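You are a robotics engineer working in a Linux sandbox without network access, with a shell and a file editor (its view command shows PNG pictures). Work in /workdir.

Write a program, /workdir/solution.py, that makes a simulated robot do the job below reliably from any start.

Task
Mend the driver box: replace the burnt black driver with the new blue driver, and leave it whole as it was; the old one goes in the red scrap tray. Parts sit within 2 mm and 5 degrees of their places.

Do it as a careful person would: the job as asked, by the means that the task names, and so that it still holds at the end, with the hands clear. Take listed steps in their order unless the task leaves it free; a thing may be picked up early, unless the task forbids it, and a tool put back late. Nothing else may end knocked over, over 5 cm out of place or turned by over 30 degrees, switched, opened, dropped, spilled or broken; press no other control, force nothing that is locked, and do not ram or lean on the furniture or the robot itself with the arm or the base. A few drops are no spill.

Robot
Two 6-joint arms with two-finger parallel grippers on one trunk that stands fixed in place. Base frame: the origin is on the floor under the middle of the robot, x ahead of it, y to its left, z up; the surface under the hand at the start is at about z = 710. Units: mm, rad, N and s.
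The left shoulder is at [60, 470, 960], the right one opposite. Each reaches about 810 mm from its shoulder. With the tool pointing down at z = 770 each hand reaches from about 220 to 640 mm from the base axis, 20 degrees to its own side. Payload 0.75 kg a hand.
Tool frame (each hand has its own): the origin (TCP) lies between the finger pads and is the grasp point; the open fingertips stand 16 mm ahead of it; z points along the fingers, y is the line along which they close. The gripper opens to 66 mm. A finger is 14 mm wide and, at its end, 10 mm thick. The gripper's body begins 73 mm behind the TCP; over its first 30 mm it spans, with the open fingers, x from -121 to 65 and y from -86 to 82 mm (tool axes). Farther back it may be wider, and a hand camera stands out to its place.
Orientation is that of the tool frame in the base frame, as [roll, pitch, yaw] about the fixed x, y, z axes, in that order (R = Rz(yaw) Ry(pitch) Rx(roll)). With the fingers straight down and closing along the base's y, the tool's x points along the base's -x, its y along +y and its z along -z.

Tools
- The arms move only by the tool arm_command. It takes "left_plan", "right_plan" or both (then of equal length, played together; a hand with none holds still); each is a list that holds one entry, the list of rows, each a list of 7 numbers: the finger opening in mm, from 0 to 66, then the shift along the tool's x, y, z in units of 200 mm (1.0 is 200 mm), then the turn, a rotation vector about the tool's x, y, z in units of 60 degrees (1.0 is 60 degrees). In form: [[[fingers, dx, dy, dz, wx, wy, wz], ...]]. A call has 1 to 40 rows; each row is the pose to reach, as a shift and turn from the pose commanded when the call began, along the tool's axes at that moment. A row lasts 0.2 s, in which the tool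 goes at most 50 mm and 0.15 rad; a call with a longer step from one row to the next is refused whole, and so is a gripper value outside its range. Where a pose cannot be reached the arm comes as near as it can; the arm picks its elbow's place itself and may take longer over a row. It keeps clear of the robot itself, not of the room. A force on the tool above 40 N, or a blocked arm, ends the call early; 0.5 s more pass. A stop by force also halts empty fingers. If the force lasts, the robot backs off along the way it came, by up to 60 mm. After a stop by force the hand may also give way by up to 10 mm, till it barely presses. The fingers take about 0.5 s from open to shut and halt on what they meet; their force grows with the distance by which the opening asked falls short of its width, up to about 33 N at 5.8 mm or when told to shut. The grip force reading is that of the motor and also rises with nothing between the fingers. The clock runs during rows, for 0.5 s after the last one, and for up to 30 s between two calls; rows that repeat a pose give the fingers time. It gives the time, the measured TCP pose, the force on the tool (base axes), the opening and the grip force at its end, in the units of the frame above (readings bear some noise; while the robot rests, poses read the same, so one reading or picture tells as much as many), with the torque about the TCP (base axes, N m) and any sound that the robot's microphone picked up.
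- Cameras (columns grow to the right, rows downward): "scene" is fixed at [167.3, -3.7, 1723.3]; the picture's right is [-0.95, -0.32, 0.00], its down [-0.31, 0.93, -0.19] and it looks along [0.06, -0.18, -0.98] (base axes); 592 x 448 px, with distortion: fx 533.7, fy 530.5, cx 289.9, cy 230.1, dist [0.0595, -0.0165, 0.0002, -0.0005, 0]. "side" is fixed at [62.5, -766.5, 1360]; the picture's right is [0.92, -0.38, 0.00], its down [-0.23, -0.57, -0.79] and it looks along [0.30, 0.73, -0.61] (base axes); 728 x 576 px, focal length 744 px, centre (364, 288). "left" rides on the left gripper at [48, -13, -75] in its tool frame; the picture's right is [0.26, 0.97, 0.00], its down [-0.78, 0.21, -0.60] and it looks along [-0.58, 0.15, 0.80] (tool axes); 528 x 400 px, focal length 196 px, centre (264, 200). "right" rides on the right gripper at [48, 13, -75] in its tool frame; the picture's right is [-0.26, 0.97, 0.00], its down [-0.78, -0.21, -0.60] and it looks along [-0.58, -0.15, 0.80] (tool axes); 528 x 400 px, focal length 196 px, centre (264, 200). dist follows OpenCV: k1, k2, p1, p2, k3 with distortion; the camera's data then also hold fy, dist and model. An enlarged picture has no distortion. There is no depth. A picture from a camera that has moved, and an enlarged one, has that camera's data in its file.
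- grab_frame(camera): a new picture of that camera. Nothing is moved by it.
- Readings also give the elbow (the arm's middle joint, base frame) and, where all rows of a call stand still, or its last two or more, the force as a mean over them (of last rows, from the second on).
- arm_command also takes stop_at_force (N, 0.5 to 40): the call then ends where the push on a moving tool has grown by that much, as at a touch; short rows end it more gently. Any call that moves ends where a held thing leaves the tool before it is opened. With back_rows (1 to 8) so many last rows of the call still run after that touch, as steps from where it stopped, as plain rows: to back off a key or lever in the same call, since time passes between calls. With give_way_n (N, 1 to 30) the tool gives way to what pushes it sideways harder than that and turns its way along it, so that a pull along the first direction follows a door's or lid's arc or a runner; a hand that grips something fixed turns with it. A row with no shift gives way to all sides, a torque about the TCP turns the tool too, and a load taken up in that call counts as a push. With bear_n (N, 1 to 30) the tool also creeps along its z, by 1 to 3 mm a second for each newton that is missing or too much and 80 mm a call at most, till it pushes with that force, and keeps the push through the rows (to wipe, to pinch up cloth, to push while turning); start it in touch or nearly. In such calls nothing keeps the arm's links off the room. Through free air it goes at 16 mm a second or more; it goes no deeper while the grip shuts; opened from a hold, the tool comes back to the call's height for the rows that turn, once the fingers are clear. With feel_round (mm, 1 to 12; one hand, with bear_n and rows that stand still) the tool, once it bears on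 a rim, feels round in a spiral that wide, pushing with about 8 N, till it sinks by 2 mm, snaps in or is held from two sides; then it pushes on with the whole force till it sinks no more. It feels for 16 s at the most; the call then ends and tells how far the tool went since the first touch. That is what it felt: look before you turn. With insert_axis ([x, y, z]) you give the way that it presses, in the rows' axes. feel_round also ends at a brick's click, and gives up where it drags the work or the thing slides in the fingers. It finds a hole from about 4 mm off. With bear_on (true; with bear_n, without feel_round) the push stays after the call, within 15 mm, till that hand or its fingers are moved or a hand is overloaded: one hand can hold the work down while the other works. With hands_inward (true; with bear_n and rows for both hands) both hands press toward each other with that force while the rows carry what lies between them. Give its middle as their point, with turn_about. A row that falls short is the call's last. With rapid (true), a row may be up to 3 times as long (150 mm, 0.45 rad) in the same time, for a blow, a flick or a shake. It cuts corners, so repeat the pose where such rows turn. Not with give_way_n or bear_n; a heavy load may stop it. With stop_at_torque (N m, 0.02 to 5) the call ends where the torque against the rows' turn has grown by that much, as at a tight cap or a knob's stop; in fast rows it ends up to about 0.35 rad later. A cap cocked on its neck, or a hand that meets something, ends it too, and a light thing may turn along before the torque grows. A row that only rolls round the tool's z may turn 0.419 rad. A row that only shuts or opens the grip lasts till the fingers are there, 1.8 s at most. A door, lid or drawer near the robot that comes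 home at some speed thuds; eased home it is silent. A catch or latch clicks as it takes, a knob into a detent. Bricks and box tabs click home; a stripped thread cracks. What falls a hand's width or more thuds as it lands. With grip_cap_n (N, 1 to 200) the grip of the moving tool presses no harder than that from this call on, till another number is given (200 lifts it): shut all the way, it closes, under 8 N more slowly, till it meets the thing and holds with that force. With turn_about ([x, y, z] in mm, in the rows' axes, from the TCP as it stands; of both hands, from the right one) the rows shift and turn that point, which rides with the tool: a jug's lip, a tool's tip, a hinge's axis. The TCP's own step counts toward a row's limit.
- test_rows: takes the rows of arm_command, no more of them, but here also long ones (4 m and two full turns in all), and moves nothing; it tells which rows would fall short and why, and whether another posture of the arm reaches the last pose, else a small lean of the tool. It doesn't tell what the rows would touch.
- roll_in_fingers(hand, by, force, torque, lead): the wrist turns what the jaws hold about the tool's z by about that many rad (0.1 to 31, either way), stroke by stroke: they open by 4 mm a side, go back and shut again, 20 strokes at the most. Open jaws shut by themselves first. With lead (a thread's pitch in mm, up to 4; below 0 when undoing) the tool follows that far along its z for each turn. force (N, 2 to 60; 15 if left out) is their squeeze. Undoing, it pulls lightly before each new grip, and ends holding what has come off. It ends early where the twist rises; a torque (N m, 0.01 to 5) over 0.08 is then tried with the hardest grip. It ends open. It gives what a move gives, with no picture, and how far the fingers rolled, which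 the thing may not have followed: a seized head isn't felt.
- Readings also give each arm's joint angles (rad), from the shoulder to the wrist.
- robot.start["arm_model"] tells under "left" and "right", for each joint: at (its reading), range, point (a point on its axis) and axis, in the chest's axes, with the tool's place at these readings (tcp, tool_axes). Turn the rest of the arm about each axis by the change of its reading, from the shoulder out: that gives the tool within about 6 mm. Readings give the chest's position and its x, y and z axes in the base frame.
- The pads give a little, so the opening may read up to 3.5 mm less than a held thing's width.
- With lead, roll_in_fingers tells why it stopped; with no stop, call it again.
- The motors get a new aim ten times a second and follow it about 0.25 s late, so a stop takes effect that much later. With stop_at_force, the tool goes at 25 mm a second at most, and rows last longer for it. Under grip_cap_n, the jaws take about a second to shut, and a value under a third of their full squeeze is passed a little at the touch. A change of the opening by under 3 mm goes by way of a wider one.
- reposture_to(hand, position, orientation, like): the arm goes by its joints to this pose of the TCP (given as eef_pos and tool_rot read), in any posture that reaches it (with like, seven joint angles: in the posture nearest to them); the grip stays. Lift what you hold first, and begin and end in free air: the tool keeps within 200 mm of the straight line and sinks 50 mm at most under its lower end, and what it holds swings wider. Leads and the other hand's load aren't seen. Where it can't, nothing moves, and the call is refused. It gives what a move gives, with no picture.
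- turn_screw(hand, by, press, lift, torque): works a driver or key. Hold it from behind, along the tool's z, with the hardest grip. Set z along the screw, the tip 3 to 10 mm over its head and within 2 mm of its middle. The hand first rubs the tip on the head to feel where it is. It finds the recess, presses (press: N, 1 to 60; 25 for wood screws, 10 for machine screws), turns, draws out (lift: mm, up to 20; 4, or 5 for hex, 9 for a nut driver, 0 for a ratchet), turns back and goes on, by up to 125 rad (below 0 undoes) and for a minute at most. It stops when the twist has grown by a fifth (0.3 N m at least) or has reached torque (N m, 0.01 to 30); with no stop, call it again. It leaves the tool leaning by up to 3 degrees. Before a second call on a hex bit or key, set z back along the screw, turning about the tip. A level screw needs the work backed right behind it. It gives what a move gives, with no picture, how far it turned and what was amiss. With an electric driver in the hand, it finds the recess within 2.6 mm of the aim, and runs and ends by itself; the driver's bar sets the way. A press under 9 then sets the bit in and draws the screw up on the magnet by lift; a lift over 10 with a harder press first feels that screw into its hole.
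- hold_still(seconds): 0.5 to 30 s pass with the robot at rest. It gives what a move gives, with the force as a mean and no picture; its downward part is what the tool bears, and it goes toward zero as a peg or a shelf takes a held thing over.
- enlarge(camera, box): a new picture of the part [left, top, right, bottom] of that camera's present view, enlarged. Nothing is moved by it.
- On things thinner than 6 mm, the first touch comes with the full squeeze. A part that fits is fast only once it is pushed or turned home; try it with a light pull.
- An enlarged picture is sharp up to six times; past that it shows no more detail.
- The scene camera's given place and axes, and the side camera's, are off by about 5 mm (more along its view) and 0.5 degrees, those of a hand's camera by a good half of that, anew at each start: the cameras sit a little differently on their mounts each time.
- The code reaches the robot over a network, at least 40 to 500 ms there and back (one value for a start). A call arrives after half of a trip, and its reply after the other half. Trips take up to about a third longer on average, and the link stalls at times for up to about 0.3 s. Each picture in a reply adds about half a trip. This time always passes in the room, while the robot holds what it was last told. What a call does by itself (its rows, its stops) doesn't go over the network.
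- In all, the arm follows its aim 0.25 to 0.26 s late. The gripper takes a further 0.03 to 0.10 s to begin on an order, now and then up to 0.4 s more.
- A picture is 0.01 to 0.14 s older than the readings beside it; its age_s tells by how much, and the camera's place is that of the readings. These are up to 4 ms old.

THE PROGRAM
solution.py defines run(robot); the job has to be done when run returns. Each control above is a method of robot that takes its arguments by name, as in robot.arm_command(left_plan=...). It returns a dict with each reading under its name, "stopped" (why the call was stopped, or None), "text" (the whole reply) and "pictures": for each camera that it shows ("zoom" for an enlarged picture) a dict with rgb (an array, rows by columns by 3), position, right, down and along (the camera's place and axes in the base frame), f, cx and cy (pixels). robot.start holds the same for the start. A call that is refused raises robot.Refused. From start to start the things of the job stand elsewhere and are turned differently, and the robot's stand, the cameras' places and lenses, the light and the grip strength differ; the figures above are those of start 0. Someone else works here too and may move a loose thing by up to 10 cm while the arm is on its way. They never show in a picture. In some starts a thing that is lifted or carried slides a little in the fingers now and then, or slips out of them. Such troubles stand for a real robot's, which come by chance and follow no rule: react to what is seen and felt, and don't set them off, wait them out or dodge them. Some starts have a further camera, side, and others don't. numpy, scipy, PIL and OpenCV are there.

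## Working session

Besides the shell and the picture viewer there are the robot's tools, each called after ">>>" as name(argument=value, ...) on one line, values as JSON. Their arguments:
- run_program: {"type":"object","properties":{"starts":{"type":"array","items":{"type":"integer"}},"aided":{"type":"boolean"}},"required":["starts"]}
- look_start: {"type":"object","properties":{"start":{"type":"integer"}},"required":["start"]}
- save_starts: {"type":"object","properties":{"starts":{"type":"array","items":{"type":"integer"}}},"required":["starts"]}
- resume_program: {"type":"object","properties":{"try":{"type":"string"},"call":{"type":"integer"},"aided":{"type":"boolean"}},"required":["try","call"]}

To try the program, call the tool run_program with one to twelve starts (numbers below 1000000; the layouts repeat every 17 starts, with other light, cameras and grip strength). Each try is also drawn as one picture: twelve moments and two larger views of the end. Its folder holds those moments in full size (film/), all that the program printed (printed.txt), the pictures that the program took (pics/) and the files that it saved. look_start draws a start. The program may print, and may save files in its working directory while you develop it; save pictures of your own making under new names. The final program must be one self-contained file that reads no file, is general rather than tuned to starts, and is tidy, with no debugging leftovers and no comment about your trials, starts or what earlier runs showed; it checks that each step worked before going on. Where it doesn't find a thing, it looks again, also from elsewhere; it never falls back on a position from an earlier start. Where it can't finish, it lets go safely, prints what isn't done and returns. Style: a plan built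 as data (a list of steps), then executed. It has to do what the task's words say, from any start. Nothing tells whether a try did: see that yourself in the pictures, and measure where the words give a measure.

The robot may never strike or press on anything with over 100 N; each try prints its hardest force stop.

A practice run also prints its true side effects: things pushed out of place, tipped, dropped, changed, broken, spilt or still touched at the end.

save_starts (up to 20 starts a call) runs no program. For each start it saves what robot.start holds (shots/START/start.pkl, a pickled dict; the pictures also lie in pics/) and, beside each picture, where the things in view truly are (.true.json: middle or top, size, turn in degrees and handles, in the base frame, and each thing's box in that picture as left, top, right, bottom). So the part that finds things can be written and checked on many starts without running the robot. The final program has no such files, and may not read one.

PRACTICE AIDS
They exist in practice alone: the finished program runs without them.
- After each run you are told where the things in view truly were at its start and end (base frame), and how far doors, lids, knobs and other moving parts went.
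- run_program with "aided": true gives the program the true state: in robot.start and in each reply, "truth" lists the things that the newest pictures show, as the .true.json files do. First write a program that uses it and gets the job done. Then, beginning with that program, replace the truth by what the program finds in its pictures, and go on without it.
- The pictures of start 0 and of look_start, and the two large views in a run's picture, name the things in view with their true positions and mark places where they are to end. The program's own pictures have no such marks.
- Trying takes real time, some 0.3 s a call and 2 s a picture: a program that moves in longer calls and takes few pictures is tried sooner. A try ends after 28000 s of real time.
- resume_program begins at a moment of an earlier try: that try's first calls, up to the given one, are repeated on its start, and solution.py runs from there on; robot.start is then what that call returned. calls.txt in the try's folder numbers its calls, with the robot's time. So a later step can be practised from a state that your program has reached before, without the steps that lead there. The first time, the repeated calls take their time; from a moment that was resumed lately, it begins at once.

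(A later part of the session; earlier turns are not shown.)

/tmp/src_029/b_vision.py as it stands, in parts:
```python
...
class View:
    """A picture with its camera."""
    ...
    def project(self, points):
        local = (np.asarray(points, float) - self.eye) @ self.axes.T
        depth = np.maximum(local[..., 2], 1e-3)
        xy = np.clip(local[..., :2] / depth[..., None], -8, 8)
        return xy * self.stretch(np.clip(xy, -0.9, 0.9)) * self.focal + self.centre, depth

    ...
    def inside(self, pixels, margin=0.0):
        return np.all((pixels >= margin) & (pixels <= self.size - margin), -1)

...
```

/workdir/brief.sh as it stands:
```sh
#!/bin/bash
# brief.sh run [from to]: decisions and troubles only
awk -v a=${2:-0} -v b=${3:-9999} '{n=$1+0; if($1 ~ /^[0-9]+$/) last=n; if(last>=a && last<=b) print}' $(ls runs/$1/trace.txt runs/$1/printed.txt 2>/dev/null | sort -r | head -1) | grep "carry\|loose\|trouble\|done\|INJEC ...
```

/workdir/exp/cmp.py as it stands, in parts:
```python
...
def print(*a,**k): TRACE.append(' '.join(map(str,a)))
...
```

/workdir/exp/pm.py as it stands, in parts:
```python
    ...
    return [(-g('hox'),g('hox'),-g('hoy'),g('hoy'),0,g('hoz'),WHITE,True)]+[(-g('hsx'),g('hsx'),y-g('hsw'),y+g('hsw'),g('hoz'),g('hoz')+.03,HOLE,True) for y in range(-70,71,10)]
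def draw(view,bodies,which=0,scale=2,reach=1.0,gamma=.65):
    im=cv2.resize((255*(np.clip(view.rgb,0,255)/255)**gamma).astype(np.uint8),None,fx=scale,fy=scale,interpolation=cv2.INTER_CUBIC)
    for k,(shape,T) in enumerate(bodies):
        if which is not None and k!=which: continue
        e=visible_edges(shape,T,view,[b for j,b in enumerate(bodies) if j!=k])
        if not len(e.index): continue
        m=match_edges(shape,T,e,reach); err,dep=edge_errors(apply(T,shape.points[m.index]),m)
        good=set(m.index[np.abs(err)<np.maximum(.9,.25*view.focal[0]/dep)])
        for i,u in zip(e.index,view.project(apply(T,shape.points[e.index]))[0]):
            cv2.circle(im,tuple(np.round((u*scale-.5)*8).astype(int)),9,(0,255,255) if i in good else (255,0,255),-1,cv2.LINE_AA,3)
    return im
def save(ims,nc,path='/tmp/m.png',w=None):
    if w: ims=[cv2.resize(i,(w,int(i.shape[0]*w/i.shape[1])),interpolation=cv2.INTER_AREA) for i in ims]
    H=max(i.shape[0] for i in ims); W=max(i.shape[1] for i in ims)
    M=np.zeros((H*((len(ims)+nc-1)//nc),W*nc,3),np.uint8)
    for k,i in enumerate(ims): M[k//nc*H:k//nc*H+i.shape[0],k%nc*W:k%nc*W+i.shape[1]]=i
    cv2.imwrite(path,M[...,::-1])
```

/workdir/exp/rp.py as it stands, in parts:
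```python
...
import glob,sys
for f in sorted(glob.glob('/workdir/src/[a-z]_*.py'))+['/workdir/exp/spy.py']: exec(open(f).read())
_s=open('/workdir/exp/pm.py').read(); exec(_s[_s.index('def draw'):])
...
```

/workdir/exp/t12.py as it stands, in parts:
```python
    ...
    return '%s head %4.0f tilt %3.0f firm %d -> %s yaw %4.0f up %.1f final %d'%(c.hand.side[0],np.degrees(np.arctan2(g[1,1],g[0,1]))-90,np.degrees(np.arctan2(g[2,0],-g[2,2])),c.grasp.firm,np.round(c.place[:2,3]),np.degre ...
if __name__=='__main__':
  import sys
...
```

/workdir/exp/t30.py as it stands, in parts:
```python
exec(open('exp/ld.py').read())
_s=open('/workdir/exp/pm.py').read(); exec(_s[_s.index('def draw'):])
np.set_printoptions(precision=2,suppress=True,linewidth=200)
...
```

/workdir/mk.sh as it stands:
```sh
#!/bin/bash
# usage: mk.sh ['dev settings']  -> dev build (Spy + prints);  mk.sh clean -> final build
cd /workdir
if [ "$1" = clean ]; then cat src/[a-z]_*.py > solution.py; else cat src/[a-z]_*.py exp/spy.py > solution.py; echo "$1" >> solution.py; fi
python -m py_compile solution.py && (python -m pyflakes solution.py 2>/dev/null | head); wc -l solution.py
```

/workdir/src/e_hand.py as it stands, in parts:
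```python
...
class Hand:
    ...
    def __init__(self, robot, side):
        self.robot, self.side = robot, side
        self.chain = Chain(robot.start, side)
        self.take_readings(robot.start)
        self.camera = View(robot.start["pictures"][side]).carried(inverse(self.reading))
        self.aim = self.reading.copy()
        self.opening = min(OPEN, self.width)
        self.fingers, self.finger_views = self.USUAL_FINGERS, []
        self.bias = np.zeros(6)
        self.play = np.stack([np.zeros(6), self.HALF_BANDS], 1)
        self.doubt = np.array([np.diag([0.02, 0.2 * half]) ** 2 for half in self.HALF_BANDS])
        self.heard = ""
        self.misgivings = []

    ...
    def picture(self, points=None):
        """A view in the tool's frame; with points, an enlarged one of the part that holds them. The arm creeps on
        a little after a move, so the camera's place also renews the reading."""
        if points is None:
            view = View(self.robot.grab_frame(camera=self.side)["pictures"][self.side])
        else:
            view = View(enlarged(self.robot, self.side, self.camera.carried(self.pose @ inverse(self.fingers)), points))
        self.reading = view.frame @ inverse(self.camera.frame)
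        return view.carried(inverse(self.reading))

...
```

>>> run_program(starts=[153,155,156,158,160,162,164,165], aided=true)

```text
start 153: the program ran to its end; ended at 379 s after 164 calls; force stops 0; side effects: none; picture: runs/031_start153/film.png
truly, at the start (base frame, mm): blue driver middle [305.0, -3.0, 768.0], turned -90.0 degrees; blue driver middle [305.0, -41.0, 768.0], turned -90.0 degrees; blue driver middle [299.0, 138.0, 726.0], turned -18.0 degrees; blue driver middle [305.0, -117.0, 768.0], turned -90.0 degrees; white slotted hood middle [305.0, -60.0, 770.0], turned -90.0 degrees; burnt black driver middle [305.0, -79.0, 768.0], turned -90.0 degrees; red scrap tray top [255.0, -260.0, 714.0], turned -90.0 degrees; leaflet middle [590.0, -185.0, 843.0], turned -75.0 degrees; red scrap tray middle [255.0, -260.0, 722.0], turned -90.0 degrees; green spares tray middle [267.0, 122.0, 714.0], turned -114.0 degrees; stepper driver box middle [305.0, -60.0, 736.0], turned -90.0 degrees
truly, at the end (base frame, mm): blue driver middle [305.0, -3.0, 768.0], turned -90.0 degrees; blue driver middle [305.0, -41.0, 768.0], turned -90.0 degrees; blue driver middle [305.0, -79.0, 767.0], turned -90.0 degrees; blue driver middle [305.0, -117.0, 768.0], turned -90.0 degrees; white slotted hood middle [305.0, -60.0, 770.0], turned -90.0 degrees; burnt black driver middle [258.0, -260.0, 726.0], turned 120.0 degrees; red scrap tray top [255.0, -260.0, 714.0], turned -90.0 degrees; red scrap tray middle [255.0, -260.0, 722.0], turned -90.0 degrees; leaflet middle [590.0, -185.0, 843.0], turned -75.0 degrees; green spares tray middle [267.0, 122.0, 714.0], turned -114.0 degrees; stepper driver box middle [305.0, -60.0, 736.0],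 turned -90.0 degrees
trouble: the right arm stopped: lost it (injected)
trouble: the burnt driver slipped out of the fingers
trouble: the left arm stopped: lost it (injected)
trouble: the new driver slipped out of the fingers
calls 164 pics 59 robot time 378.7 real 497 cpu 68

start 155: the program ran to its end; ended at 321 s after 122 calls; force stops 0; side effects: none; picture: runs/031_start155/film.png
truly, at the start (base frame, mm): blue driver middle [355.0, 47.0, 768.0], turned -90.0 degrees; blue driver middle [355.0, 9.0, 768.0], turned -90.0 degrees; blue driver middle [481.0, -77.0, 722.0], turned 46.0 degrees; blue driver middle [355.0, -67.0, 768.0], turned -90.0 degrees; white slotted hood middle [355.0, -10.0, 770.0], turned -90.0 degrees; burnt black driver middle [355.0, -29.0, 768.0], turned -90.0 degrees; red scrap tray top [305.0, -210.0, 714.0], turned -90.0 degrees; green spares tray middle [305.0, 180.0, 714.0], turned -90.0 degrees; stepper driver box middle [355.0, -10.0, 736.0], turned -90.0 degrees; red scrap tray middle [305.0, -210.0, 722.0], turned -90.0 degrees; leaflet middle [660.0, -89.0, 843.0], turned -92.0 degrees
truly, at the end (base frame, mm): blue driver middle [355.0, 46.0, 768.0], turned -90.0 degrees; blue driver middle [355.0, 8.0, 768.0], turned -90.0 degrees; blue driver middle [481.0, -77.0, 722.0], turned 46.0 degrees; blue driver middle [355.0, -68.0, 768.0], turned -90.0 degrees; white slotted hood middle [426.0, 164.0, 727.0], turned -61.0 degrees; burnt black driver middle [354.0, -44.0, 765.0], turned -91.0 degrees; red scrap tray top [305.0, -210.0, 714.0], turned -90.0 degrees; red scrap tray middle [305.0, -210.0, 722.0], turned -90.0 degrees; green spares tray middle [305.0, 180.0, 714.0], turned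 -90.0 degrees; stepper driver box middle [355.0, -11.0, 736.0], turned -90.0 degrees
trouble: the right arm stopped: lost it (injected)
trouble: the burnt driver slipped out of the fingers
trouble: the burnt driver is not where it was
trouble: no hand can carry the burnt driver from where it is
trouble: the box is nowhere to be seen
trouble: no hand can carry the burnt driver from where it is
trouble: the box is nowhere to be seen
trouble: no hand can carry the burnt driver from where it is
trouble: the box is nowhere to be seen
trouble: no hand can carry the burnt driver from where it is
trouble: the box is nowhere to be seen
trouble: no hand can carry the burnt driver from where it is
not done: put the burnt driver in the scrap tray; plug the new driver in; put the hood back; move the hands clear
calls 122 pics 71 robot time 306.0 real 503 cpu 107

start 156: the program ran to its end; ended at 408 s after 189 calls; force stops 0; side effects: none; picture: runs/031_start156/film.png
truly, at the start (base frame, mm): blue driver middle [305.0, 97.0, 768.0], turned -90.0 degrees; blue driver middle [305.0, 59.0, 768.0], turned -90.0 degrees; blue driver middle [430.0, 165.0, 722.0], turned 66.0 degrees; blue driver middle [305.0, -17.0, 768.0], turned -90.0 degrees; white slotted hood middle [305.0, 40.0, 770.0], turned -90.0 degrees; burnt black driver middle [305.0, 21.0, 768.0], turned -90.0 degrees; red scrap tray top [255.0, -160.0, 714.0], turned -90.0 degrees; stepper driver box middle [305.0, 40.0, 736.0], turned -90.0 degrees; red scrap tray middle [255.0, -160.0, 722.0], turned -90.0 degrees; green spares tray middle [255.0, 230.0, 714.0], turned -90.0 degrees; leaflet middle [597.0, 35.0, 843.0], turned -83.0 degrees
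truly, at the end (base frame, mm): blue driver middle [305.0, 97.0, 768.0], turned -90.0 degrees; blue driver middle [305.0, 59.0, 768.0], turned -90.0 degrees; blue driver middle [388.0, 203.0, 722.0], turned 4.0 degrees; blue driver middle [305.0, -17.0, 768.0], turned -90.0 degrees; white slotted hood middle [415.0, -170.0, 727.0], turned -92.0 degrees; burnt black driver middle [272.0, -157.0, 726.0], turned -152.0 degrees; red scrap tray top [255.0, -160.0, 714.0], turned -90.0 degrees; green spares tray middle [255.0, 230.0, 714.0], turned -90.0 degrees; red scrap tray middle [255.0, -160.0, 722.0], turned -90.0 degrees; stepper driver box middle [305.0, 40.0, 736.0], turned -90.0 degrees
trouble: the right arm stopped: lost it (injected)
trouble: the burnt driver slipped out of the fingers
trouble: the left arm stopped: lost it (injected)
trouble: the new driver slipped out of the fingers
trouble: no hand can carry the new driver from where it is
trouble: no hand can carry the new driver from where it is
trouble: no hand can carry the new driver from where it is
trouble: no hand can carry the new driver from where it is
trouble: no hand can carry the new driver from where it is
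trouble: no hand can carry the new driver from where it is
not done: plug the new driver in; put the hood back; move the hands clear
calls 189 pics 101 robot time 407.9 real 547 cpu 78

start 158: the program ran to its end; ended at 840 s after 284 calls; force stops 0; side effects: none; picture: runs/031_start158/film.png
truly, at the start (base frame, mm): blue driver middle [405.0, -3.0, 768.0], turned -90.0 degrees; blue driver middle [405.0, -41.0, 768.0], turned -90.0 degrees; blue driver middle [448.0, 95.0, 722.0], turned 3.0 degrees; blue driver middle [405.0, -117.0, 768.0], turned -90.0 degrees; white slotted hood middle [405.0, -60.0, 770.0], turned -90.0 degrees; burnt black driver middle [405.0, -79.0, 768.0], turned -90.0 degrees; red scrap tray top [355.0, -260.0, 714.0], turned -90.0 degrees; green spares tray middle [355.0, 130.0, 714.0], turned -90.0 degrees; stepper driver box middle [405.0, -60.0, 736.0], turned -90.0 degrees; red scrap tray middle [355.0, -260.0, 722.0], turned -90.0 degrees; leaflet middle [710.0, -148.0, 843.0], turned -86.0 degrees
truly, at the end (base frame, mm): blue driver middle [405.0, -3.0, 768.0], turned -90.0 degrees; blue driver middle [375.0, -260.0, 725.0], turned -90.0 degrees; blue driver middle [448.0, 95.0, 722.0], turned 3.0 degrees; blue driver middle [405.0, -117.0, 768.0], turned -90.0 degrees; white slotted hood middle [521.0, -195.0, 727.0], turned -90.0 degrees; burnt black driver middle [443.0, -198.0, 718.0], turned -61.0 degrees; red scrap tray top [355.0, -260.0, 714.0], turned -90.0 degrees; red scrap tray middle [355.0, -260.0, 722.0], turned -90.0 degrees; green spares tray middle [355.0, 130.0, 714.0], turned -90.0 degrees; stepper driver box middle [405.0, -60.0, 736.0], turned -90.0 degrees
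trouble: the right arm stopped: lost it (injected)
trouble: the burnt driver slipped out of the fingers
trouble: the fingers shut to 0 mm, which is not on the burnt driver
trouble: the burnt driver is not where it was
trouble: the fingers shut to 0 mm, which is not on the burnt driver
trouble: the fingers shut to 0 mm, which is not on the burnt driver
trouble: the scrap tray is nowhere to be seen
trouble: the scrap tray is nowhere to be seen
not done: put the burnt driver in the scrap tray; plug the new driver in; put the hood back; move the hands clear
calls 284 pics 155 robot time 840.3 real 1353 cpu 416

start 160: the program ran to its end; ended at 1719 s after 398 calls; force stops 0; side effects: db burnt was dropped, not set down; picture: runs/031_start160/film.png
truly, at the start (base frame, mm): blue driver middle [405.0, -3.0, 768.0], turned -90.0 degrees; blue driver middle [405.0, -41.0, 768.0], turned -90.0 degrees; blue driver middle [491.0, -83.0, 722.0], turned 146.0 degrees; blue driver middle [405.0, -117.0, 768.0], turned -90.0 degrees; white slotted hood middle [405.0, -60.0, 770.0], turned -90.0 degrees; burnt black driver middle [405.0, -79.0, 768.0], turned -90.0 degrees; red scrap tray top [355.0, -260.0, 714.0], turned -90.0 degrees; red scrap tray middle [355.0, -260.0, 722.0], turned -90.0 degrees; green spares tray middle [355.0, 130.0, 714.0], turned -90.0 degrees; stepper driver box middle [405.0, -60.0, 736.0], turned -90.0 degrees; leaflet middle [631.0, -68.0, 843.0], turned -89.0 degrees
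truly, at the end (base frame, mm): blue driver middle [405.0, -3.0, 768.0], turned -90.0 degrees; blue driver middle [405.0, -41.0, 768.0], turned -90.0 degrees; blue driver middle [491.0, -83.0, 722.0], turned 146.0 degrees; blue driver middle [405.0, -117.0, 768.0], turned -90.0 degrees; white slotted hood middle [477.0, -335.0, 727.0], turned -90.0 degrees; burnt black driver middle [391.0, -182.0, 722.0], turned -90.0 degrees; red scrap tray top [355.0, -260.0, 714.0], turned -90.0 degrees; red scrap tray middle [355.0, -260.0, 722.0], turned -90.0 degrees; green spares tray middle [355.0, 130.0, 714.0], turned -90.0 degrees; stepper driver box middle [405.0, -60.0, 736.0], turned -90.0 degrees
trouble: the right arm stopped: lost it (injected)
trouble: the burnt driver slipped out of the fingers
trouble: the burnt driver is not where it was
trouble: the burnt driver is nowhere to be seen
trouble: the burnt driver is nowhere to be seen
trouble: no hand can carry the burnt driver from where it is
trouble: no hand can carry the burnt driver from where it is
trouble: the burnt driver is nowhere to be seen
trouble: the burnt driver is not where it was
trouble: the fingers shut to 0 mm, which is not on the burnt driver
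not done: put the burnt driver in the scrap tray; plug the new driver in; put the hood back; move the hands clear
calls 398 pics 302 robot time 1719.2 real 3058 cpu 1150

start 162: the program ran to its end; ended at 1007 s after 355 calls; force stops 0; side effects: none; picture: runs/031_start162/film.png
truly, at the start (base frame, mm): blue driver middle [455.0, -3.0, 768.0], turned -90.0 degrees; blue driver middle [455.0, -41.0, 768.0], turned -90.0 degrees; blue driver middle [496.0, 109.0, 726.0], turned -106.0 degrees; blue driver middle [455.0, -117.0, 768.0], turned -90.0 degrees; white slotted hood middle [455.0, -60.0, 770.0], turned -90.0 degrees; burnt black driver middle [455.0, -79.0, 768.0], turned -90.0 degrees; red scrap tray top [405.0, -260.0, 714.0], turned -90.0 degrees; red scrap tray middle [405.0, -260.0, 722.0], turned -90.0 degrees; stepper driver box middle [455.0, -60.0, 736.0], turned -90.0 degrees; green spares tray middle [477.0, 137.0, 714.0], turned -84.0 degrees
truly, at the end (base frame, mm): blue driver middle [455.0, -3.0, 768.0], turned -90.0 degrees; blue driver middle [455.0, -41.0, 768.0], turned -90.0 degrees; blue driver middle [455.0, -79.0, 767.0], turned -90.0 degrees; blue driver middle [455.0, -117.0, 768.0], turned -90.0 degrees; white slotted hood middle [455.0, -60.0, 770.0], turned -90.0 degrees; burnt black driver middle [400.0, -262.0, 724.0], turned -122.0 degrees; red scrap tray top [405.0, -260.0, 714.0], turned -90.0 degrees; red scrap tray middle [405.0, -260.0, 722.0], turned -90.0 degrees; green spares tray middle [477.0, 137.0, 714.0], turned -84.0 degrees; stepper driver box middle [455.0, -60.0, 736.0], turned -90.0 degrees
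trouble: the right arm stopped: lost it (injected)
trouble: the burnt driver slipped out of the fingers
trouble: no hand can carry the burnt driver from where it is
trouble: the left arm stopped: lost it (injected)
trouble: the new driver slipped out of the fingers
trouble: the new driver is not where it was
trouble: the new driver is not where it was
trouble: the new driver is not where it was
trouble: the new driver is not where it was
calls 355 pics 183 robot time 1006.8 real 1478 cpu 382

start 164: the program ran to its end; ended at 586 s after 216 calls; force stops 0; side effects: none; picture: runs/031_start164/film.png
truly, at the start (base frame, mm): blue driver middle [455.0, 47.0, 768.0], turned -90.0 degrees; blue driver middle [455.0, 9.0, 768.0], turned -90.0 degrees; blue driver middle [497.0, -148.0, 722.0], turned 172.0 degrees; blue driver middle [455.0, -67.0, 768.0], turned -90.0 degrees; white slotted hood middle [455.0, -10.0, 770.0], turned -90.0 degrees; burnt black driver middle [455.0, -29.0, 768.0], turned -90.0 degrees; red scrap tray top [405.0, -210.0, 714.0], turned -90.0 degrees; stepper driver box middle [455.0, -10.0, 736.0], turned -90.0 degrees; green spares tray middle [405.0, 180.0, 714.0], turned -90.0 degrees; red scrap tray middle [405.0, -210.0, 722.0], turned -90.0 degrees; leaflet middle [759.0, 7.0, 843.0], turned -91.0 degrees
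truly, at the end (base frame, mm): blue driver middle [455.0, 47.0, 768.0], turned -90.0 degrees; blue driver middle [455.0, 9.0, 768.0], turned -90.0 degrees; blue driver middle [455.0, -29.0, 767.0], turned -90.0 degrees; blue driver middle [455.0, -67.0, 768.0], turned -90.0 degrees; white slotted hood middle [455.0, -10.0, 770.0], turned -90.0 degrees; burnt black driver middle [409.0, -215.0, 724.0], turned -104.0 degrees; red scrap tray top [405.0, -210.0, 714.0], turned -90.0 degrees; red scrap tray middle [405.0, -210.0, 722.0], turned -90.0 degrees; green spares tray middle [405.0, 180.0, 714.0], turned -90.0 degrees
trouble: the right arm stopped: lost it (injected)
trouble: the burnt driver slipped out of the fingers
trouble: the right arm stopped: lost it (injected)
trouble: the new driver slipped out of the fingers
trouble: the new driver slipped out of the fingers
trouble: the right arm stopped: stopped in row 1 (right hand): the held thing left the tool; the commanded pose is now the measured one
trouble: the left arm stopped: stopped in row 7 (left hand): the held thing left the tool; the commanded pose is now the measured one
trouble: the hood slipped out of the fingers
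calls 216 pics 80 robot time 586.2 real 764 cpu 115

start 165: the program ran to its end; ended at 882 s after 276 calls; force stops 0; side effects: db burnt was dropped, not set down; picture: runs/031_start165/film.png
truly, at the start (base frame, mm): blue driver middle [355.0, 97.0, 768.0], turned -90.0 degrees; blue driver middle [355.0, 59.0, 768.0], turned -90.0 degrees; blue driver middle [455.0, 139.0, 722.0], turned -45.0 degrees; blue driver middle [355.0, -17.0, 768.0], turned -90.0 degrees; white slotted hood middle [355.0, 40.0, 770.0], turned -90.0 degrees; burnt black driver middle [355.0, 21.0, 768.0], turned -90.0 degrees; red scrap tray top [305.0, -160.0, 714.0], turned -90.0 degrees; green spares tray middle [305.0, 230.0, 714.0], turned -90.0 degrees; stepper driver box middle [355.0, 40.0, 736.0], turned -90.0 degrees; red scrap tray middle [305.0, -160.0, 722.0], turned -90.0 degrees; leaflet middle [629.0, -51.0, 843.0], turned -98.0 degrees
truly, at the end (base frame, mm): blue driver middle [355.0, 97.0, 768.0], turned -90.0 degrees; blue driver middle [355.0, 59.0, 768.0], turned -90.0 degrees; blue driver middle [455.0, 139.0, 722.0], turned -45.0 degrees; blue driver middle [355.0, -17.0, 768.0], turned -90.0 degrees; white slotted hood middle [427.0, -169.0, 727.0], turned -89.0 degrees; burnt black driver middle [292.0, -74.0, 718.0], turned -108.0 degrees; red scrap tray top [305.0, -160.0, 714.0], turned -90.0 degrees; green spares tray middle [305.0, 230.0, 714.0], turned -90.0 degrees; red scrap tray middle [305.0, -160.0, 722.0], turned -90.0 degrees; stepper driver box middle [355.0, 40.0, 736.0], turned -90.0 degrees
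trouble: the right arm stopped: lost it (injected)
trouble: the burnt driver slipped out of the fingers
trouble: the burnt driver is not where it was
trouble: the fingers shut to 0 mm, which is not on the burnt driver
trouble: the fingers shut to 0 mm, which is not on the burnt driver
trouble: the fingers shut to 0 mm, which is not on the burnt driver
trouble: the fingers shut to 0 mm, which is not on the burnt driver
trouble: the fingers shut to 0 mm, which is not on the burnt driver
not done: put the burnt driver in the scrap tray; plug the new driver in; put the hood back; move the hands clear
calls 276 pics 166 robot time 882.0 real 1444 cpu 513
```

```bash
cd /workdir; cp -r src /tmp/src_030; ./mk.sh clean; grep -l "new driver slipped" runs/0[12]*/printed.txt; for r in 155 156; do echo == $r; ./brief.sh 031_start$r 50 | cut -c1-140 | head -32; done
```

```text
1999 solution.py
runs/024_start118/printed.txt
== 155
[55] ['heard: pop'] None
56 133.9 carry burnt driver right grasp (2 0 31 y180 t175) firm True to (310 -210 714 y0 t0) True
INJECT at row 3 of 19
[57] [] lost it (injected)
trouble: the right arm stopped: lost it (injected)
trouble: the burnt driver slipped out of the fingers
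61 145.0 loose burnt driver scene True (357 -60 763 y-3 t57) [([354.0, -44.0, 765.0], -1.0, 56)]
69 170.0 carry burnt driver right grasp (1 -8 29 y-90 t130) firm False to (310 -205 714 y60 t0) True
77 178.9 loose burnt driver right False (357 -60 763 y-3 t57) [([354.0, -44.0, 765.0], -1.0, 56)]
trouble: the burnt driver is not where it was
79 221.6 loose burnt driver scene True (357 -60 762 y-3 t57) [([354.0, -44.0, 765.0], -1.0, 56)]
88 243.5 carry burnt driver right grasp (1 -8 29 y90 t135) firm False to (305 -210 714 y90 t0) True
92 254.1 loose burnt driver right True (347 -65 770 y6 t78) [([354.0, -44.0, 765.0], -1.0, 56)]
92 254.1 carry burnt driver right grasp (-0 -11 12 y90 t100) firm False to (311 -221 725 y30 t100) True
96 267.1 loose burnt driver right True (343 -66 755 y-4 t52) [([354.0, -44.0, 765.0], -1.0, 56)]
trouble: no hand can carry the burnt driver from where it is
98 279.9 loose burnt driver scene True (356 -60 759 y-5 t52) [([354.0, -44.0, 765.0], -1.0, 56)]
trouble: the box is nowhere to be seen
102 279.9 carry burnt driver right grasp (1 -7 30 y90 t140) firm False to (305 -210 714 y60 t0) True
106 292.2 loose burnt driver right True (354 -65 758 y5 t74) [([354.0, -44.0, 765.0], -1.0, 56)]
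trouble: no hand can carry the burnt driver from where it is
108 306.0 loose burnt driver scene True (356 -62 758 y6 t74) [([354.0, -44.0, 765.0], -1.0, 56)]
trouble: the box is nowhere to be seen
trouble: no hand can carry the burnt driver from where it is
113 306.0 loose burnt driver scene True (356 -62 758 y5 t74) [([354.0, -44.0, 765.0], -1.0, 56)]
trouble: the box is nowhere to be seen
trouble: no hand can carry the burnt driver from where it is
118 306.0 loose burnt driver scene True (356 -62 758 y5 t74) [([354.0, -44.0, 765.0], -1.0, 56)]
trouble: the box is nowhere to be seen
trouble: no hand can carry the burnt driver from where it is
not done: put the burnt driver in the scrap tray; plug the new driver in; put the hood back; move the hands clear
calls 122 pics 71 robot time 306.0 real 503 cpu 107
== 156
[51] ['heard: pop'] None
52 128.7 carry burnt driver right grasp (2 0 31 y180 t175) firm True to (255 -155 714 y0 t0) True
INJECT at row 3 of 21
[53] [] lost it (injected)
trouble: the right arm stopped: lost it (injected)
trouble: the burnt driver slipped out of the fingers
57 139.1 loose burnt driver scene True (300 9 752 y-1 t0) [([303.0, 4.0, 765.0], 0.0, 2)]
63 158.0 carry burnt driver right grasp (1 1 31 y-90 t175) firm False to (267 -155 714 y-60 t0) True
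65 166.0 loose burnt driver right True (302 9 752 y1 t0) [([303.0, 4.0, 765.0], 0.0, 2)]
67 168.2 loose burnt driver right True (302 8 752 y1 t0) [([303.0, 4.0, 765.0], 0.0, 2)]
73 179.3 carry burnt driver right grasp (1 1 31 y-90 t175) firm False to (267 -155 714 y-60 t0) True
81 192.3 loose burnt driver right True (266 -155 714 y-60 t0) [([272.0, -157.0, 726.0], -62.0, 0)]
done: put the burnt driver in the scrap tray
81 192.3 carry new driver left grasp (3 -0 31 y-0 t170) firm True to (304 26 755 y1 t0) True
84 203.8 loose new driver left True (428 170 710 y156 t0) [([430.0, 165.0, 722.0], 156.0, 0)]
86 206.0 loose new driver left True (428 172 710 y156 t0) [([430.0, 165.0, 722.0], 156.0, 0)]
95 218.2 carry new driver left grasp (3 0 30 y-0 t170) firm True to (304 26 755 y1 t0) True
INJECT at row 12 of 30
[96] [] lost it (injected)
trouble: the left arm stopped: lost it (injected)
trouble: the new driver slipped out of the fingers
104 230.3 loose new driver scene False None [([388.0, 203.0, 722.0], 94.0, 180)]
106 230.3 loose new driver side True (307 92 752 y-0 t0) [([388.0, 203.0, 722.0], 94.0, 180)]
trouble: no hand can carry the new driver from where it is
121 263.1 loose new driver scene False (307 92 752 y-0 t0) [([388.0, 203.0, 722.0], 94.0, 180)]
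122 263.1 loose new driver side True (307 92 752 y-0 t0) [([388.0, 203.0, 722.0], 94.0, 180)]
trouble: no hand can carry the new driver from where it is
136 291.7 loose new driver scene False (307 92 752 y-0 t0) [([388.0, 203.0, 722.0], 94.0, 180)]
137 291.7 loose new driver side True (307 92 752 y-0 t0) [([388.0, 203.0, 722.0], 94.0, 180)]
trouble: no hand can carry the new driver from where it is
151 320.2 loose new driver scene False (307 92 752 y-0 t0) [([388.0, 203.0, 722.0], 94.0, 180)]
152 320.2 loose new driver side True (307 92 752 y-0 t0) [([388.0, 203.0, 722.0], 94.0, 180)]
```

```bash
cd /workdir; for r in 158 165; do echo == $r; ./brief.sh 031_start$r 50 | grep -v "^done" | cut -c1-130 | head -34; done
```

```text
== 158
[53] ['heard: pop'] None
54 118.0 carry burnt driver right grasp (2 0 31 y180 t175) firm True to (360 -265 714 y0 t0) True
INJECT at row 7 of 18
[55] [] lost it (injected)
trouble: the right arm stopped: lost it (injected)
trouble: the burnt driver slipped out of the fingers
63 128.8 loose burnt driver scene False None [([306.0, -180.0, 718.0], 209.0, 100)]
69 128.8 loose burnt driver side False None [([306.0, -180.0, 718.0], 209.0, 100)]
72 173.6 loose burnt driver right True (304 -176 734 y-146 t117) [([306.0, -180.0, 718.0], 209.0, 100)]
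79 201.7 carry burnt driver right grasp (-0 -10 5 y-90 t70) firm False to (360 -253 725 y-180 t100) True
81 221.3 loose burnt driver right True (310 -179 741 y-147 t116) [([306.0, -180.0, 718.0], 209.0, 100)]
83 223.4 loose burnt driver right True (310 -181 742 y-146 t116) [([306.0, -180.0, 718.0], 209.0, 100)]
trouble: the fingers shut to 0 mm, which is not on the burnt driver
99 241.8 loose burnt driver scene False (310 -181 742 y-146 t116) [([306.0, -180.0, 718.0], 209.0, 100)]
104 241.8 loose burnt driver side True (390 -38 757 y-1 t21) [([306.0, -180.0, 718.0], 209.0, 100)]
110 293.5 carry burnt driver right grasp (2 -0 31 y-0 t175) firm True to (360 -265 714 y-30 t0) True
118 304.7 loose burnt driver right False (390 -38 757 y-1 t21) [([306.0, -180.0, 718.0], 209.0, 100)]
trouble: the burnt driver is not where it was
126 343.8 loose burnt driver scene False (390 -38 757 y-1 t21) [([306.0, -180.0, 718.0], 209.0, 100)]
127 343.8 loose burnt driver side True (390 -41 757 y-1 t21) [([306.0, -180.0, 718.0], 209.0, 100)]
133 379.1 carry burnt driver right grasp (-1 0 31 y180 t170) firm True to (360 -265 714 y-60 t0) True
141 385.8 loose burnt driver right False (390 -41 757 y-1 t21) [([306.0, -180.0, 718.0], 209.0, 100)]
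149 413.2 loose burnt driver right False (390 -41 757 y-1 t21) [([306.0, -180.0, 718.0], 209.0, 100)]
trouble: the fingers shut to 0 mm, which is not on the burnt driver
168 473.1 loose burnt driver scene False (390 -41 757 y-1 t21) [([306.0, -180.0, 718.0], 209.0, 100)]
169 473.1 loose burnt driver side True (390 -41 757 y-1 t21) [([306.0, -180.0, 718.0], 209.0, 100)]
175 509.6 carry burnt driver right grasp (-2 0 31 y-0 t165) firm True to (360 -265 714 y-60 t0) True
183 521.0 loose burnt driver right False (390 -41 757 y-1 t21) [([306.0, -180.0, 718.0], 209.0, 100)]
191 556.6 loose burnt driver right False (390 -41 757 y-1 t21) [([306.0, -180.0, 718.0], 209.0, 100)]
trouble: the fingers shut to 0 mm, which is not on the burnt driver
204 596.2 loose burnt driver scene False (390 -41 757 y-1 t21) [([306.0, -180.0, 718.0], 209.0, 100)]
205 596.2 loose burnt driver side True (390 -41 757 y-1 t21) [([306.0, -180.0, 718.0], 209.0, 100)]
214 628.7 carry burnt driver right grasp (4 0 31 y180 t165) firm True to (345 -260 714 y0 t0) True
222 636.5 loose burnt driver right False (390 -41 757 y-1 t21) [([306.0, -180.0, 718.0], 209.0, 100)]
== 165
[53] ['heard: pop'] None
54 135.2 carry burnt driver right grasp (-1 0 31 y180 t170) firm True to (290 -175 714 y-30 t0) True
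INJECT at row 10 of 20
[55] ['heard: thud'] lost it (injected)
trouble: the right arm stopped: lost it (injected)
trouble: the burnt driver slipped out of the fingers
63 146.1 loose burnt driver scene False None [([292.0, -74.0, 718.0], -18.0, 100)]
68 146.1 loose burnt driver side True (351 26 752 y0 t0) [([292.0, -74.0, 718.0], -18.0, 100)]
74 204.1 carry burnt driver right grasp (1 -3 31 y90 t165) firm False to (290 -175 714 y60 t0) True
82 213.0 loose burnt driver right False (351 26 752 y0 t0) [([292.0, -74.0, 718.0], -18.0, 100)]
trouble: the burnt driver is not where it was
90 246.6 loose burnt driver scene False (351 26 752 y0 t0) [([292.0, -74.0, 718.0], -18.0, 100)]
91 246.6 loose burnt driver side True (351 24 752 y0 t0) [([292.0, -74.0, 718.0], -18.0, 100)]
97 284.4 carry burnt driver right grasp (1 -4 31 y-90 t160) firm False to (290 -175 714 y30 t0) True
105 293.6 loose burnt driver right False (351 24 752 y0 t0) [([292.0, -74.0, 718.0], -18.0, 100)]
111 333.0 loose burnt driver right False (351 24 752 y0 t0) [([292.0, -74.0, 718.0], -18.0, 100)]
trouble: the fingers shut to 0 mm, which is not on the burnt driver
130 376.6 loose burnt driver scene False (351 24 752 y0 t0) [([292.0, -74.0, 718.0], -18.0, 100)]
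131 376.6 loose burnt driver side True (351 24 752 y0 t0) [([292.0, -74.0, 718.0], -18.0, 100)]
137 415.3 carry burnt driver right grasp (1 -5 31 y90 t150) firm False to (290 -175 714 y30 t0) True
145 424.0 loose burnt driver right False (351 24 752 y0 t0) [([292.0, -74.0, 718.0], -18.0, 100)]
153 454.1 loose burnt driver right False (351 24 752 y0 t0) [([292.0, -74.0, 718.0], -18.0, 100)]
trouble: the fingers shut to 0 mm, which is not on the burnt driver
166 498.5 loose burnt driver scene False (351 24 752 y0 t0) [([292.0, -74.0, 718.0], -18.0, 100)]
167 498.5 loose burnt driver side True (351 24 752 y0 t0) [([292.0, -74.0, 718.0], -18.0, 100)]
173 538.3 carry burnt driver right grasp (1 -7 30 y-90 t140) firm False to (290 -175 714 y60 t0) True
181 546.6 loose burnt driver right False (351 24 752 y0 t0) [([292.0, -74.0, 718.0], -18.0, 100)]
189 580.0 loose burnt driver right False (351 24 752 y0 t0) [([292.0, -74.0, 718.0], -18.0, 100)]
trouble: the fingers shut to 0 mm, which is not on the burnt driver
204 632.8 loose burnt driver scene False (351 24 752 y0 t0) [([292.0, -74.0, 718.0], -18.0, 100)]
205 632.8 loose burnt driver side True (351 24 752 y0 t0) [([292.0, -74.0, 718.0], -18.0, 100)]
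211 670.6 carry burnt driver right grasp (1 -4 31 y-90 t160) firm False to (290 -175 714 y30 t0) True
219 679.2 loose burnt driver right False (351 24 752 y0 t0) [([292.0, -74.0, 718.0], -18.0, 100)]
226 714.1 loose burnt driver right False (351 24 752 y0 t0) [([292.0, -74.0, 718.0], -18.0, 100)]
```

```bash
cd /workdir; ./brief.sh 024_start118 | grep -B6 -A4 "new driver slipped" | cut -c1-140;  ./brief.sh 031_start164 100 | grep -v "^done" | cut -c1-140 | head -40; echo; ./brief.sh 031_start160 50 | grep -v "^done" | cut -c1-130 | head -24; echo;  ./brief.sh 031_start162 50 | grep -v "^done" | cut -c1-130 | grep "loose\|trouble" | head -44
```

```text
69 154.5 carry new driver left grasp (1 -0 31 y-179 t179) firm False to (423 12 710 y60 t0) False
77 170.8 loose new driver left True (425 12 710 y61 t0) [([407.0, 9.0, 722.0], 60.0, 0)]
77 170.8 carry new driver right grasp (-1 0 31 y180 t170) firm True to (318 -77 755 y0 t0) True
80 186.5 loose new driver right True (417 13 710 y60 t0) [([407.0, 9.0, 722.0], 60.0, 0)]
82 188.8 loose new driver right True (416 13 710 y60 t0) [([407.0, 9.0, 722.0], 60.0, 0)]
93 205.5 carry new driver right grasp (2 0 32 y180 t170) firm True to (318 -77 755 y0 t0) True
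trouble: the new driver slipped out of the fingers
[99] [] stopped in row 1 (right hand): the held thing left the tool; the commanded pose is now the measured one
trouble: the right arm stopped: stopped in row 1 (right hand): the held thing left the tool; the commanded pose is now the measured one
103 223.6 loose new driver scene True (316 -72 752 y3 t0) []
109 244.7 carry new driver right grasp (1 0 30 y-0 t180) firm True to (317 -76 755 y0 t0) True
100 269.8 carry new driver right grasp (2 -0 30 y-0 t175) firm True to (358 -77 710 y-90 t0) False
INJECT at row 6 of 15
[101] [] lost it (injected)
trouble: the right arm stopped: lost it (injected)
trouble: the new driver slipped out of the fingers
105 283.3 loose new driver scene True (433 -99 752 y-94 t0) []
111 305.7 carry new driver right grasp (-2 0 31 y-0 t165) firm True to (463 -26 755 y-0 t0) True
113 314.1 loose new driver right True (430 -99 752 y-93 t0) []
115 316.9 loose new driver right True (430 -99 752 y-93 t0) []
121 327.9 carry new driver right grasp (-0 -0 31 y0 t165) firm True to (463 -26 755 y-0 t0) True
trouble: the new driver slipped out of the fingers
[123] [] stopped in row 1 (right hand): the held thing left the tool; the commanded pose is now the measured one
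trouble: the right arm stopped: stopped in row 1 (right hand): the held thing left the tool; the commanded pose is now the measured one
136 372.7 loose new driver scene True (395 -25 710 y-0 t0) [([385.0, -29.0, 722.0], 0.0, 0)]
136 372.7 carry new driver right grasp (-3 0 31 y-0 t160) firm True to (463 -26 755 y-0 t0) True
138 389.1 loose new driver right True (385 -22 710 y1 t0) [([385.0, -29.0, 722.0], 0.0, 0)]
140 391.9 loose new driver right True (385 -22 710 y1 t0) [([385.0, -29.0, 722.0], 0.0, 0)]
151 410.0 carry new driver right grasp (-1 -0 29 y-0 t160) firm True to (463 -26 755 y-0 t0) True
[159] ['heard: snap'] None
163 434.1 carry hood left grasp (0 5 33 y-90 t155) firm True to (463 -7 752 y-0 t0) True
166 449.0 loose hood left True (531 201 710 y-1 t0) [([529.0, 201.0, 727.0], 0.0, 0)]
168 451.9 loose hood left True (531 200 710 y-1 t0) [([529.0, 201.0, 727.0], 0.0, 0)]
173 460.5 carry hood left grasp (0 4 34 y-91 t155) firm True to (463 -7 752 y-0 t0) True
[174] [] stopped in row 7 (left hand): the held thing left the tool; the commanded pose is now the measured one
trouble: the left arm stopped: stopped in row 7 (left hand): the held thing left the tool; the commanded pose is now the measured one
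trouble: the hood slipped out of the fingers
178 471.6 loose hood scene True (528 207 739 y0 t11) [([524.0, 211.0, 727.0], 2.0, 0)]
185 493.8 carry hood left grasp (0 5 33 y-90 t155) firm True to (463 -7 752 y-0 t0) True
188 510.6 loose hood left True (526 210 710 y-0 t0) [([524.0, 211.0, 727.0], 2.0, 0)]
188 510.6 carry hood left grasp (0 5 33 y-90 t155) firm True to (463 -7 752 y-0 t0) True
190 528.0 loose hood left True (526 210 710 y-0 t0) [([524.0, 211.0, 727.0], 2.0, 0)]
192 530.8 loose hood left True (526 210 710 y-0 t0) [([524.0, 211.0, 727.0], 2.0, 0)]
199 543.0 carry hood left grasp (0 4 33 y-90 t155) firm True to (463 -7 752 y-0 t0) True
[211] ['heard: snap'] None
calls 216 pics 80 robot time 586.2 real 764 cpu 115

51 134.8 carry burnt driver right grasp (2 0 31 y180 t175) firm True to (350 -260 714 y0 t0) True
INJECT at row 6 of 18
[52] ['heard: thud'] lost it (injected)
trouble: the right arm stopped: lost it (injected)
trouble: the burnt driver slipped out of the fingers
56 145.9 loose burnt driver scene True (402 -120 759 y1 t26) [([391.0, -182.0, 722.0], 0.0, 0)]
62 168.9 carry burnt driver right grasp (1 -3 31 y-90 t165) firm False to (350 -260 714 y30 t0) True
68 177.2 loose burnt driver right True (388 -187 717 y6 t70) [([391.0, -182.0, 722.0], 0.0, 0)]
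68 177.2 carry burnt driver right grasp (-0 -10 14 y90 t110) firm False to (356 -271 725 y30 t100) True
76 214.0 loose burnt driver right False (388 -187 717 y6 t70) [([391.0, -182.0, 722.0], 0.0, 0)]
trouble: the burnt driver is not where it was
87 261.5 loose burnt driver scene False (388 -187 717 y6 t70) [([391.0, -182.0, 722.0], 0.0, 0)]
94 261.5 loose burnt driver side False (388 -187 717 y6 t70) [([391.0, -182.0, 722.0], 0.0, 0)]
102 330.4 loose burnt driver right False (388 -187 717 y6 t70) [([391.0, -182.0, 722.0], 0.0, 0)]
110 369.8 loose burnt driver right False (388 -187 717 y6 t70) [([391.0, -182.0, 722.0], 0.0, 0)]
118 410.2 loose burnt driver right False (388 -187 717 y6 t70) [([391.0, -182.0, 722.0], 0.0, 0)]
126 443.4 loose burnt driver right False (388 -187 717 y6 t70) [([391.0, -182.0, 722.0], 0.0, 0)]
131 483.7 loose burnt driver right False (388 -187 717 y6 t70) [([391.0, -182.0, 722.0], 0.0, 0)]
trouble: the burnt driver is nowhere to be seen
146 529.2 loose burnt driver scene False (388 -187 717 y6 t70) [([391.0, -182.0, 722.0], 0.0, 0)]
153 529.2 loose burnt driver side False (388 -187 717 y6 t70) [([391.0, -182.0, 722.0], 0.0, 0)]
161 595.3 loose burnt driver right False (388 -187 717 y6 t70) [([391.0, -182.0, 722.0], 0.0, 0)]
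169 633.2 loose burnt driver right False (388 -187 717 y6 t70) [([391.0, -182.0, 722.0], 0.0, 0)]
177 670.4 loose burnt driver right False (388 -187 717 y6 t70) [([391.0, -182.0, 722.0], 0.0, 0)]

trouble: the right arm stopped: lost it (injected)
trouble: the burnt driver slipped out of the fingers
62 135.8 loose burnt driver scene False None [([502.0, -238.0, 720.0], -20.0, 112)]
66 135.8 loose burnt driver side True (461 -80 777 y-179 t180) [([502.0, -238.0, 720.0], -20.0, 112)]
trouble: no hand can carry the burnt driver from where it is
82 210.9 loose burnt driver scene False (461 -80 777 y-179 t180) [([502.0, -238.0, 720.0], -20.0, 112)]
89 210.9 loose burnt driver side False (461 -80 777 y-179 t180) [([502.0, -238.0, 720.0], -20.0, 112)]
94 270.2 loose burnt driver right True (514 -242 733 y104 t127) [([502.0, -238.0, 720.0], -20.0, 112)]
106 333.8 loose burnt driver right True (498 -250 724 y-18 t105) [([502.0, -238.0, 720.0], -20.0, 112)]
110 343.9 loose burnt driver right True (490 -261 721 y-21 t100) [([502.0, -238.0, 720.0], -20.0, 112)]
114 367.1 loose burnt driver right True (499 -245 738 y-2 t153) [([502.0, -238.0, 720.0], -20.0, 112)]
119 399.0 loose burnt driver right True (505 -237 725 y162 t112) [([502.0, -238.0, 720.0], -20.0, 112)]
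121 405.4 loose burnt driver right True (508 -241 725 y161 t112) [([502.0, -238.0, 720.0], -20.0, 112)]
123 407.6 loose burnt driver right True (508 -241 725 y161 t112) [([502.0, -238.0, 720.0], -20.0, 112)]
137 429.8 loose burnt driver right True (406 -266 729 y150 t112) [([400.0, -262.0, 724.0], -32.0, 112)]
140 444.4 loose new driver left True (495 105 714 y-17 t0) [([496.0, 109.0, 726.0], -16.0, 0)]
142 446.6 loose new driver left True (495 105 714 y-17 t0) [([496.0, 109.0, 726.0], -16.0, 0)]
trouble: the left arm stopped: lost it (injected)
trouble: the new driver slipped out of the fingers
155 471.4 loose new driver scene True (378 -14 710 y-27 t0) [([375.0, -6.0, 722.0], -27.0, 0)]
164 500.6 loose new driver right True (368 4 710 y-26 t0) [([375.0, -6.0, 722.0], -27.0, 0)]
166 503.6 loose new driver right True (368 3 710 y-26 t0) [([375.0, -6.0, 722.0], -27.0, 0)]
170 505.5 loose new driver right True (448 6 752 y1 t0) [([364.0, 52.0, 722.0], -28.0, 0)]
176 526.8 loose new driver left True (458 -46 752 y-1 t0) [([364.0, 52.0, 722.0], -28.0, 0)]
184 548.2 loose new driver right False (458 -46 752 y-1 t0) [([364.0, 52.0, 722.0], -28.0, 0)]
trouble: the new driver is not where it was
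186 570.7 loose new driver scene True (459 -49 752 y-0 t0) [([364.0, 52.0, 722.0], -28.0, 0)]
197 600.3 loose new driver right True (447 -48 752 y-0 t0) [([364.0, 52.0, 722.0], -28.0, 0)]
204 611.7 loose new driver right False (447 -48 752 y-0 t0) [([364.0, 52.0, 722.0], -28.0, 0)]
trouble: the new driver is not where it was
208 631.3 loose new driver scene True (459 -50 752 y-0 t0) [([364.0, 52.0, 722.0], -28.0, 0)]
221 662.7 loose new driver right False (459 -50 752 y-0 t0) [([364.0, 52.0, 722.0], -28.0, 0)]
trouble: the new driver is not where it was
223 682.6 loose new driver scene True (459 -49 752 y-0 t0) [([364.0, 52.0, 722.0], -28.0, 0)]
232 712.3 loose new driver right True (445 -46 752 y0 t0) [([364.0, 52.0, 722.0], -28.0, 0)]
235 725.3 loose new driver right True (455 -35 752 y2 t0) [([364.0, 52.0, 722.0], -28.0, 0)]
242 741.4 loose new driver left False (455 -35 752 y2 t0) [([364.0, 52.0, 722.0], -28.0, 0)]
trouble: the new driver is not where it was
246 760.6 loose new driver scene True (459 -50 752 y-0 t0) [([364.0, 52.0, 722.0], -28.0, 0)]
259 791.6 loose new driver right True (448 -8 752 y-0 t0) [([364.0, 52.0, 722.0], -28.0, 0)]
262 810.0 loose new driver right True (445 7 752 y1 t0) [([364.0, 52.0, 722.0], -28.0, 0)]
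267 825.8 loose new driver left True (456 -15 752 y-1 t0) [([364.0, 52.0, 722.0], -28.0, 0)]
274 845.6 loose new driver right True (365 58 710 y-28 t0) [([364.0, 52.0, 722.0], -28.0, 0)]
278 873.8 loose new driver left True (372 50 710 y-28 t0) [([364.0, 52.0, 722.0], -28.0, 0)]
```

```bash
cd /workdir; cat > exp/t45.py <<'E'
import glob,sys,pickle
for f in sorted(glob.glob('/workdir/src/[a-z]_*.py')): exec(open(f).read())
_s=open('/workdir/exp/pm.py').read(); exec(_s[_s.index('def draw'):])
def load(r): return pickle.load(open('/workdir/runs/%s/log.pkl'%r,'rb'))
def truth(o,name): return [t for t in o.get('truth') or [] if t['name']==name and 'centre' in t]
if __name__=='__main__':
    ims=[]
    for r,a,b,name in [('031_start165',55,70,'burnt'),('031_start158',55,84,'burnt'),('031_start160',52,76,'burnt'),('031_start162',54,95,'burnt'),('031_start156',96,107,'blue'),('031_start155',57,97,'burnt')]:
        L=load(r); P=None; k=0
        for n in range(a,b+1):
            c,kw,o=L[n]
            if isinstance(o,str): continue
            ts=truth(o,'burnt black driver') if name=='burnt' else [t for t in truth(o,'blue driver') if t['centre'][2]<740]
            if ts and o.get('pictures'): P=np.array(ts[0]['centre']); T=ts[0]
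            for cam,p in (o.get('pictures') or {}).items():
                if P is None: continue
                v=View(p); u,d=v.project(P)
                if v.inside(u,10): print(r,n,c,kw.get('camera'),'px/mm %.1f'%(v.focal[0]/d),end='; ')
        print(T)
E
python exp/t45.py | sed 's/031_start//g; s/grab_frame/g/g; s/enlarge/e/g; s/px.mm//g' | cut -c1-900
```

```text
165 58 g scene  0.5; 165 60 e scene  2.9; 165 64 g side  0.6; 165 65 e side  3.7; 165 66 e side  3.7; 165 69 g scene  0.5; {'name': 'burnt black driver', 'centre': [292.0, -74.0, 718.0], 'size': [18.0, 24.0, 25.0], 'yaw': -108.0, 'tilt': 100, 'foot_top_z': [708.0, 729.0]}
158 58 g scene  0.5; 158 64 g side  0.6; 158 65 e side  3.6; 158 66 e side  3.6; 158 71 g right  1.0; 158 72 e right  5.7; 158 74 g scene  0.5; 158 76 g left  0.9; 158 79 g right  0.9; 158 81 e right  4.4; 158 83 e right  4.2; {'name': 'burnt black driver', 'centre': [306.0, -180.0, 718.0], 'size': [18.0, 24.0, 25.0], 'yaw': 119.0, 'tilt': 100, 'foot_top_z': [708.0, 729.0]}
160 55 g scene  0.6; 160 56 e scene  3.8; 160 57 g scene  0.6; 160 59 g left  0.7; 160 62 g right  0.7; 160 70 e right  4.3; 160 71 g right  1.3; 160 72 e right  4.6; 160 74 e right  3.6; 160 75 e right  2.8; 160 76 e right  3.3; {'name': 'burnt black driver', 'centre': [391.0, -182.0, 722.0], 'size': [18.0, 24.0, 25.0], 'yaw': -90.0, 'tilt': 0, 'foot_top_z': [710.0, 735.0]}
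162 57 g scene  0.5; 162 58 e scene  2.8; 162 62 e scene  2.8; 162 63 g side  0.7; 162 65 e side  4.4; 162 67 g scene  0.5; 162 68 g side  0.7; 162 70 g left  0.6; 162 73 g right  0.6; 162 74 g right  0.6; 162 77 g scene  0.5; 162 81 e scene  2.8; 162 82 e scene  2.8; 162 84 g side  0.7; 162 87 e side  4.4; 162 92 g right  1.1; 162 94 e right  4.8; {'name': 'burnt black driver', 'centre': [502.0, -238.0, 720.0], 'size': [18.0, 24.0, 25.0], 'yaw': -110.0, 'tilt': 112, 'foot_top_z': [704.0, 736.0]}
156 99 g scene  0.4; 156 105 g side  0.9; 156 107 g scene  0.4; {'name': 'blue driver', 'centre': [388.0, 203.0, 722.0], 'size': [18.0, 24.0, 25.0], 'yaw': 4.0, 'tilt': 180, 'foot_top_z': [710.0, 735.0]}
155 60 g scene  0.6; 155 61 e scene  3.6; 155 62 g scene  0.6; 155 63 g side  1.0; 155 65 g left  0.8; 155 66 g left  0.8; 155 69 g right  0.8; 155 71 e right  4.8; 155 72 g right  1.3; 155 73 e right  4.9; 155 75 e right  4.0; 155 76 e right  5.5; 155 79 e scene  3.6; 155 80 g scene  0.6; 155 81 g side  1.0; 155 83 g left  0.8; 155 84 g left  0.8; 155 87 g right  0.8; 155 88 g right  0.8; 155 90 e right  5.3; 155 91 g right  1.3; 155 92 e right  6.0; 155 94 e right  4.8; 155 95 g right  1.3; 155 96 e right  5.1; {'name': 'burnt black driver', 'centre': [354.0, -44.0, 765.0], 'size': [18.0, 24.0, 25.0], 'yaw': -91.0, 'tilt': 56, 'foot_top_z': [750.0, 780.0]}
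```

```bash
cd /workdir; cat > exp/t46.py <<'E'
exec(open('/workdir/exp/t45.py').read().split("if __name__")[0])
ims=[]
for r,n,P in [(165,60,(292,-74,718)),(165,65,(292,-74,718)),(158,65,(306,-180,718)),(158,72,(306,-180,718)),(158,83,(306,-180,718)),
 (160,70,(391,-182,722)),(160,74,(391,-182,722)),(162,58,(502,-238,720)),(162,65,(502,-238,720)),(162,94,(502,-238,720)),
 (155,61,(354,-44,765)),(155,71,(354,-44,765)),(155,92,(354,-44,765)),(156,99,(388,203,722)),(156,105,(388,203,722))]:
    p=list(load('031_start%d'%r)[n][2]['pictures'].values())[0]; v=View(p); u,d=v.project(np.array(P,float)); s=40*v.focal[0]/d
    M=np.array([[160/s,0,160-u[0]*160/s],[0,160/s,160-u[1]*160/s]])
    im=cv2.warpAffine((255*(v.rgb/255)**.65).astype(np.uint8),M,(320,320),flags=cv2.INTER_CUBIC); cv2.putText(im,'%d:%d'%(r,n),(4,16),0,.55,(255,255,0),1); ims.append(im)
save(ims,5)
E
python exp/t46.py
```

```text
(no output)
```

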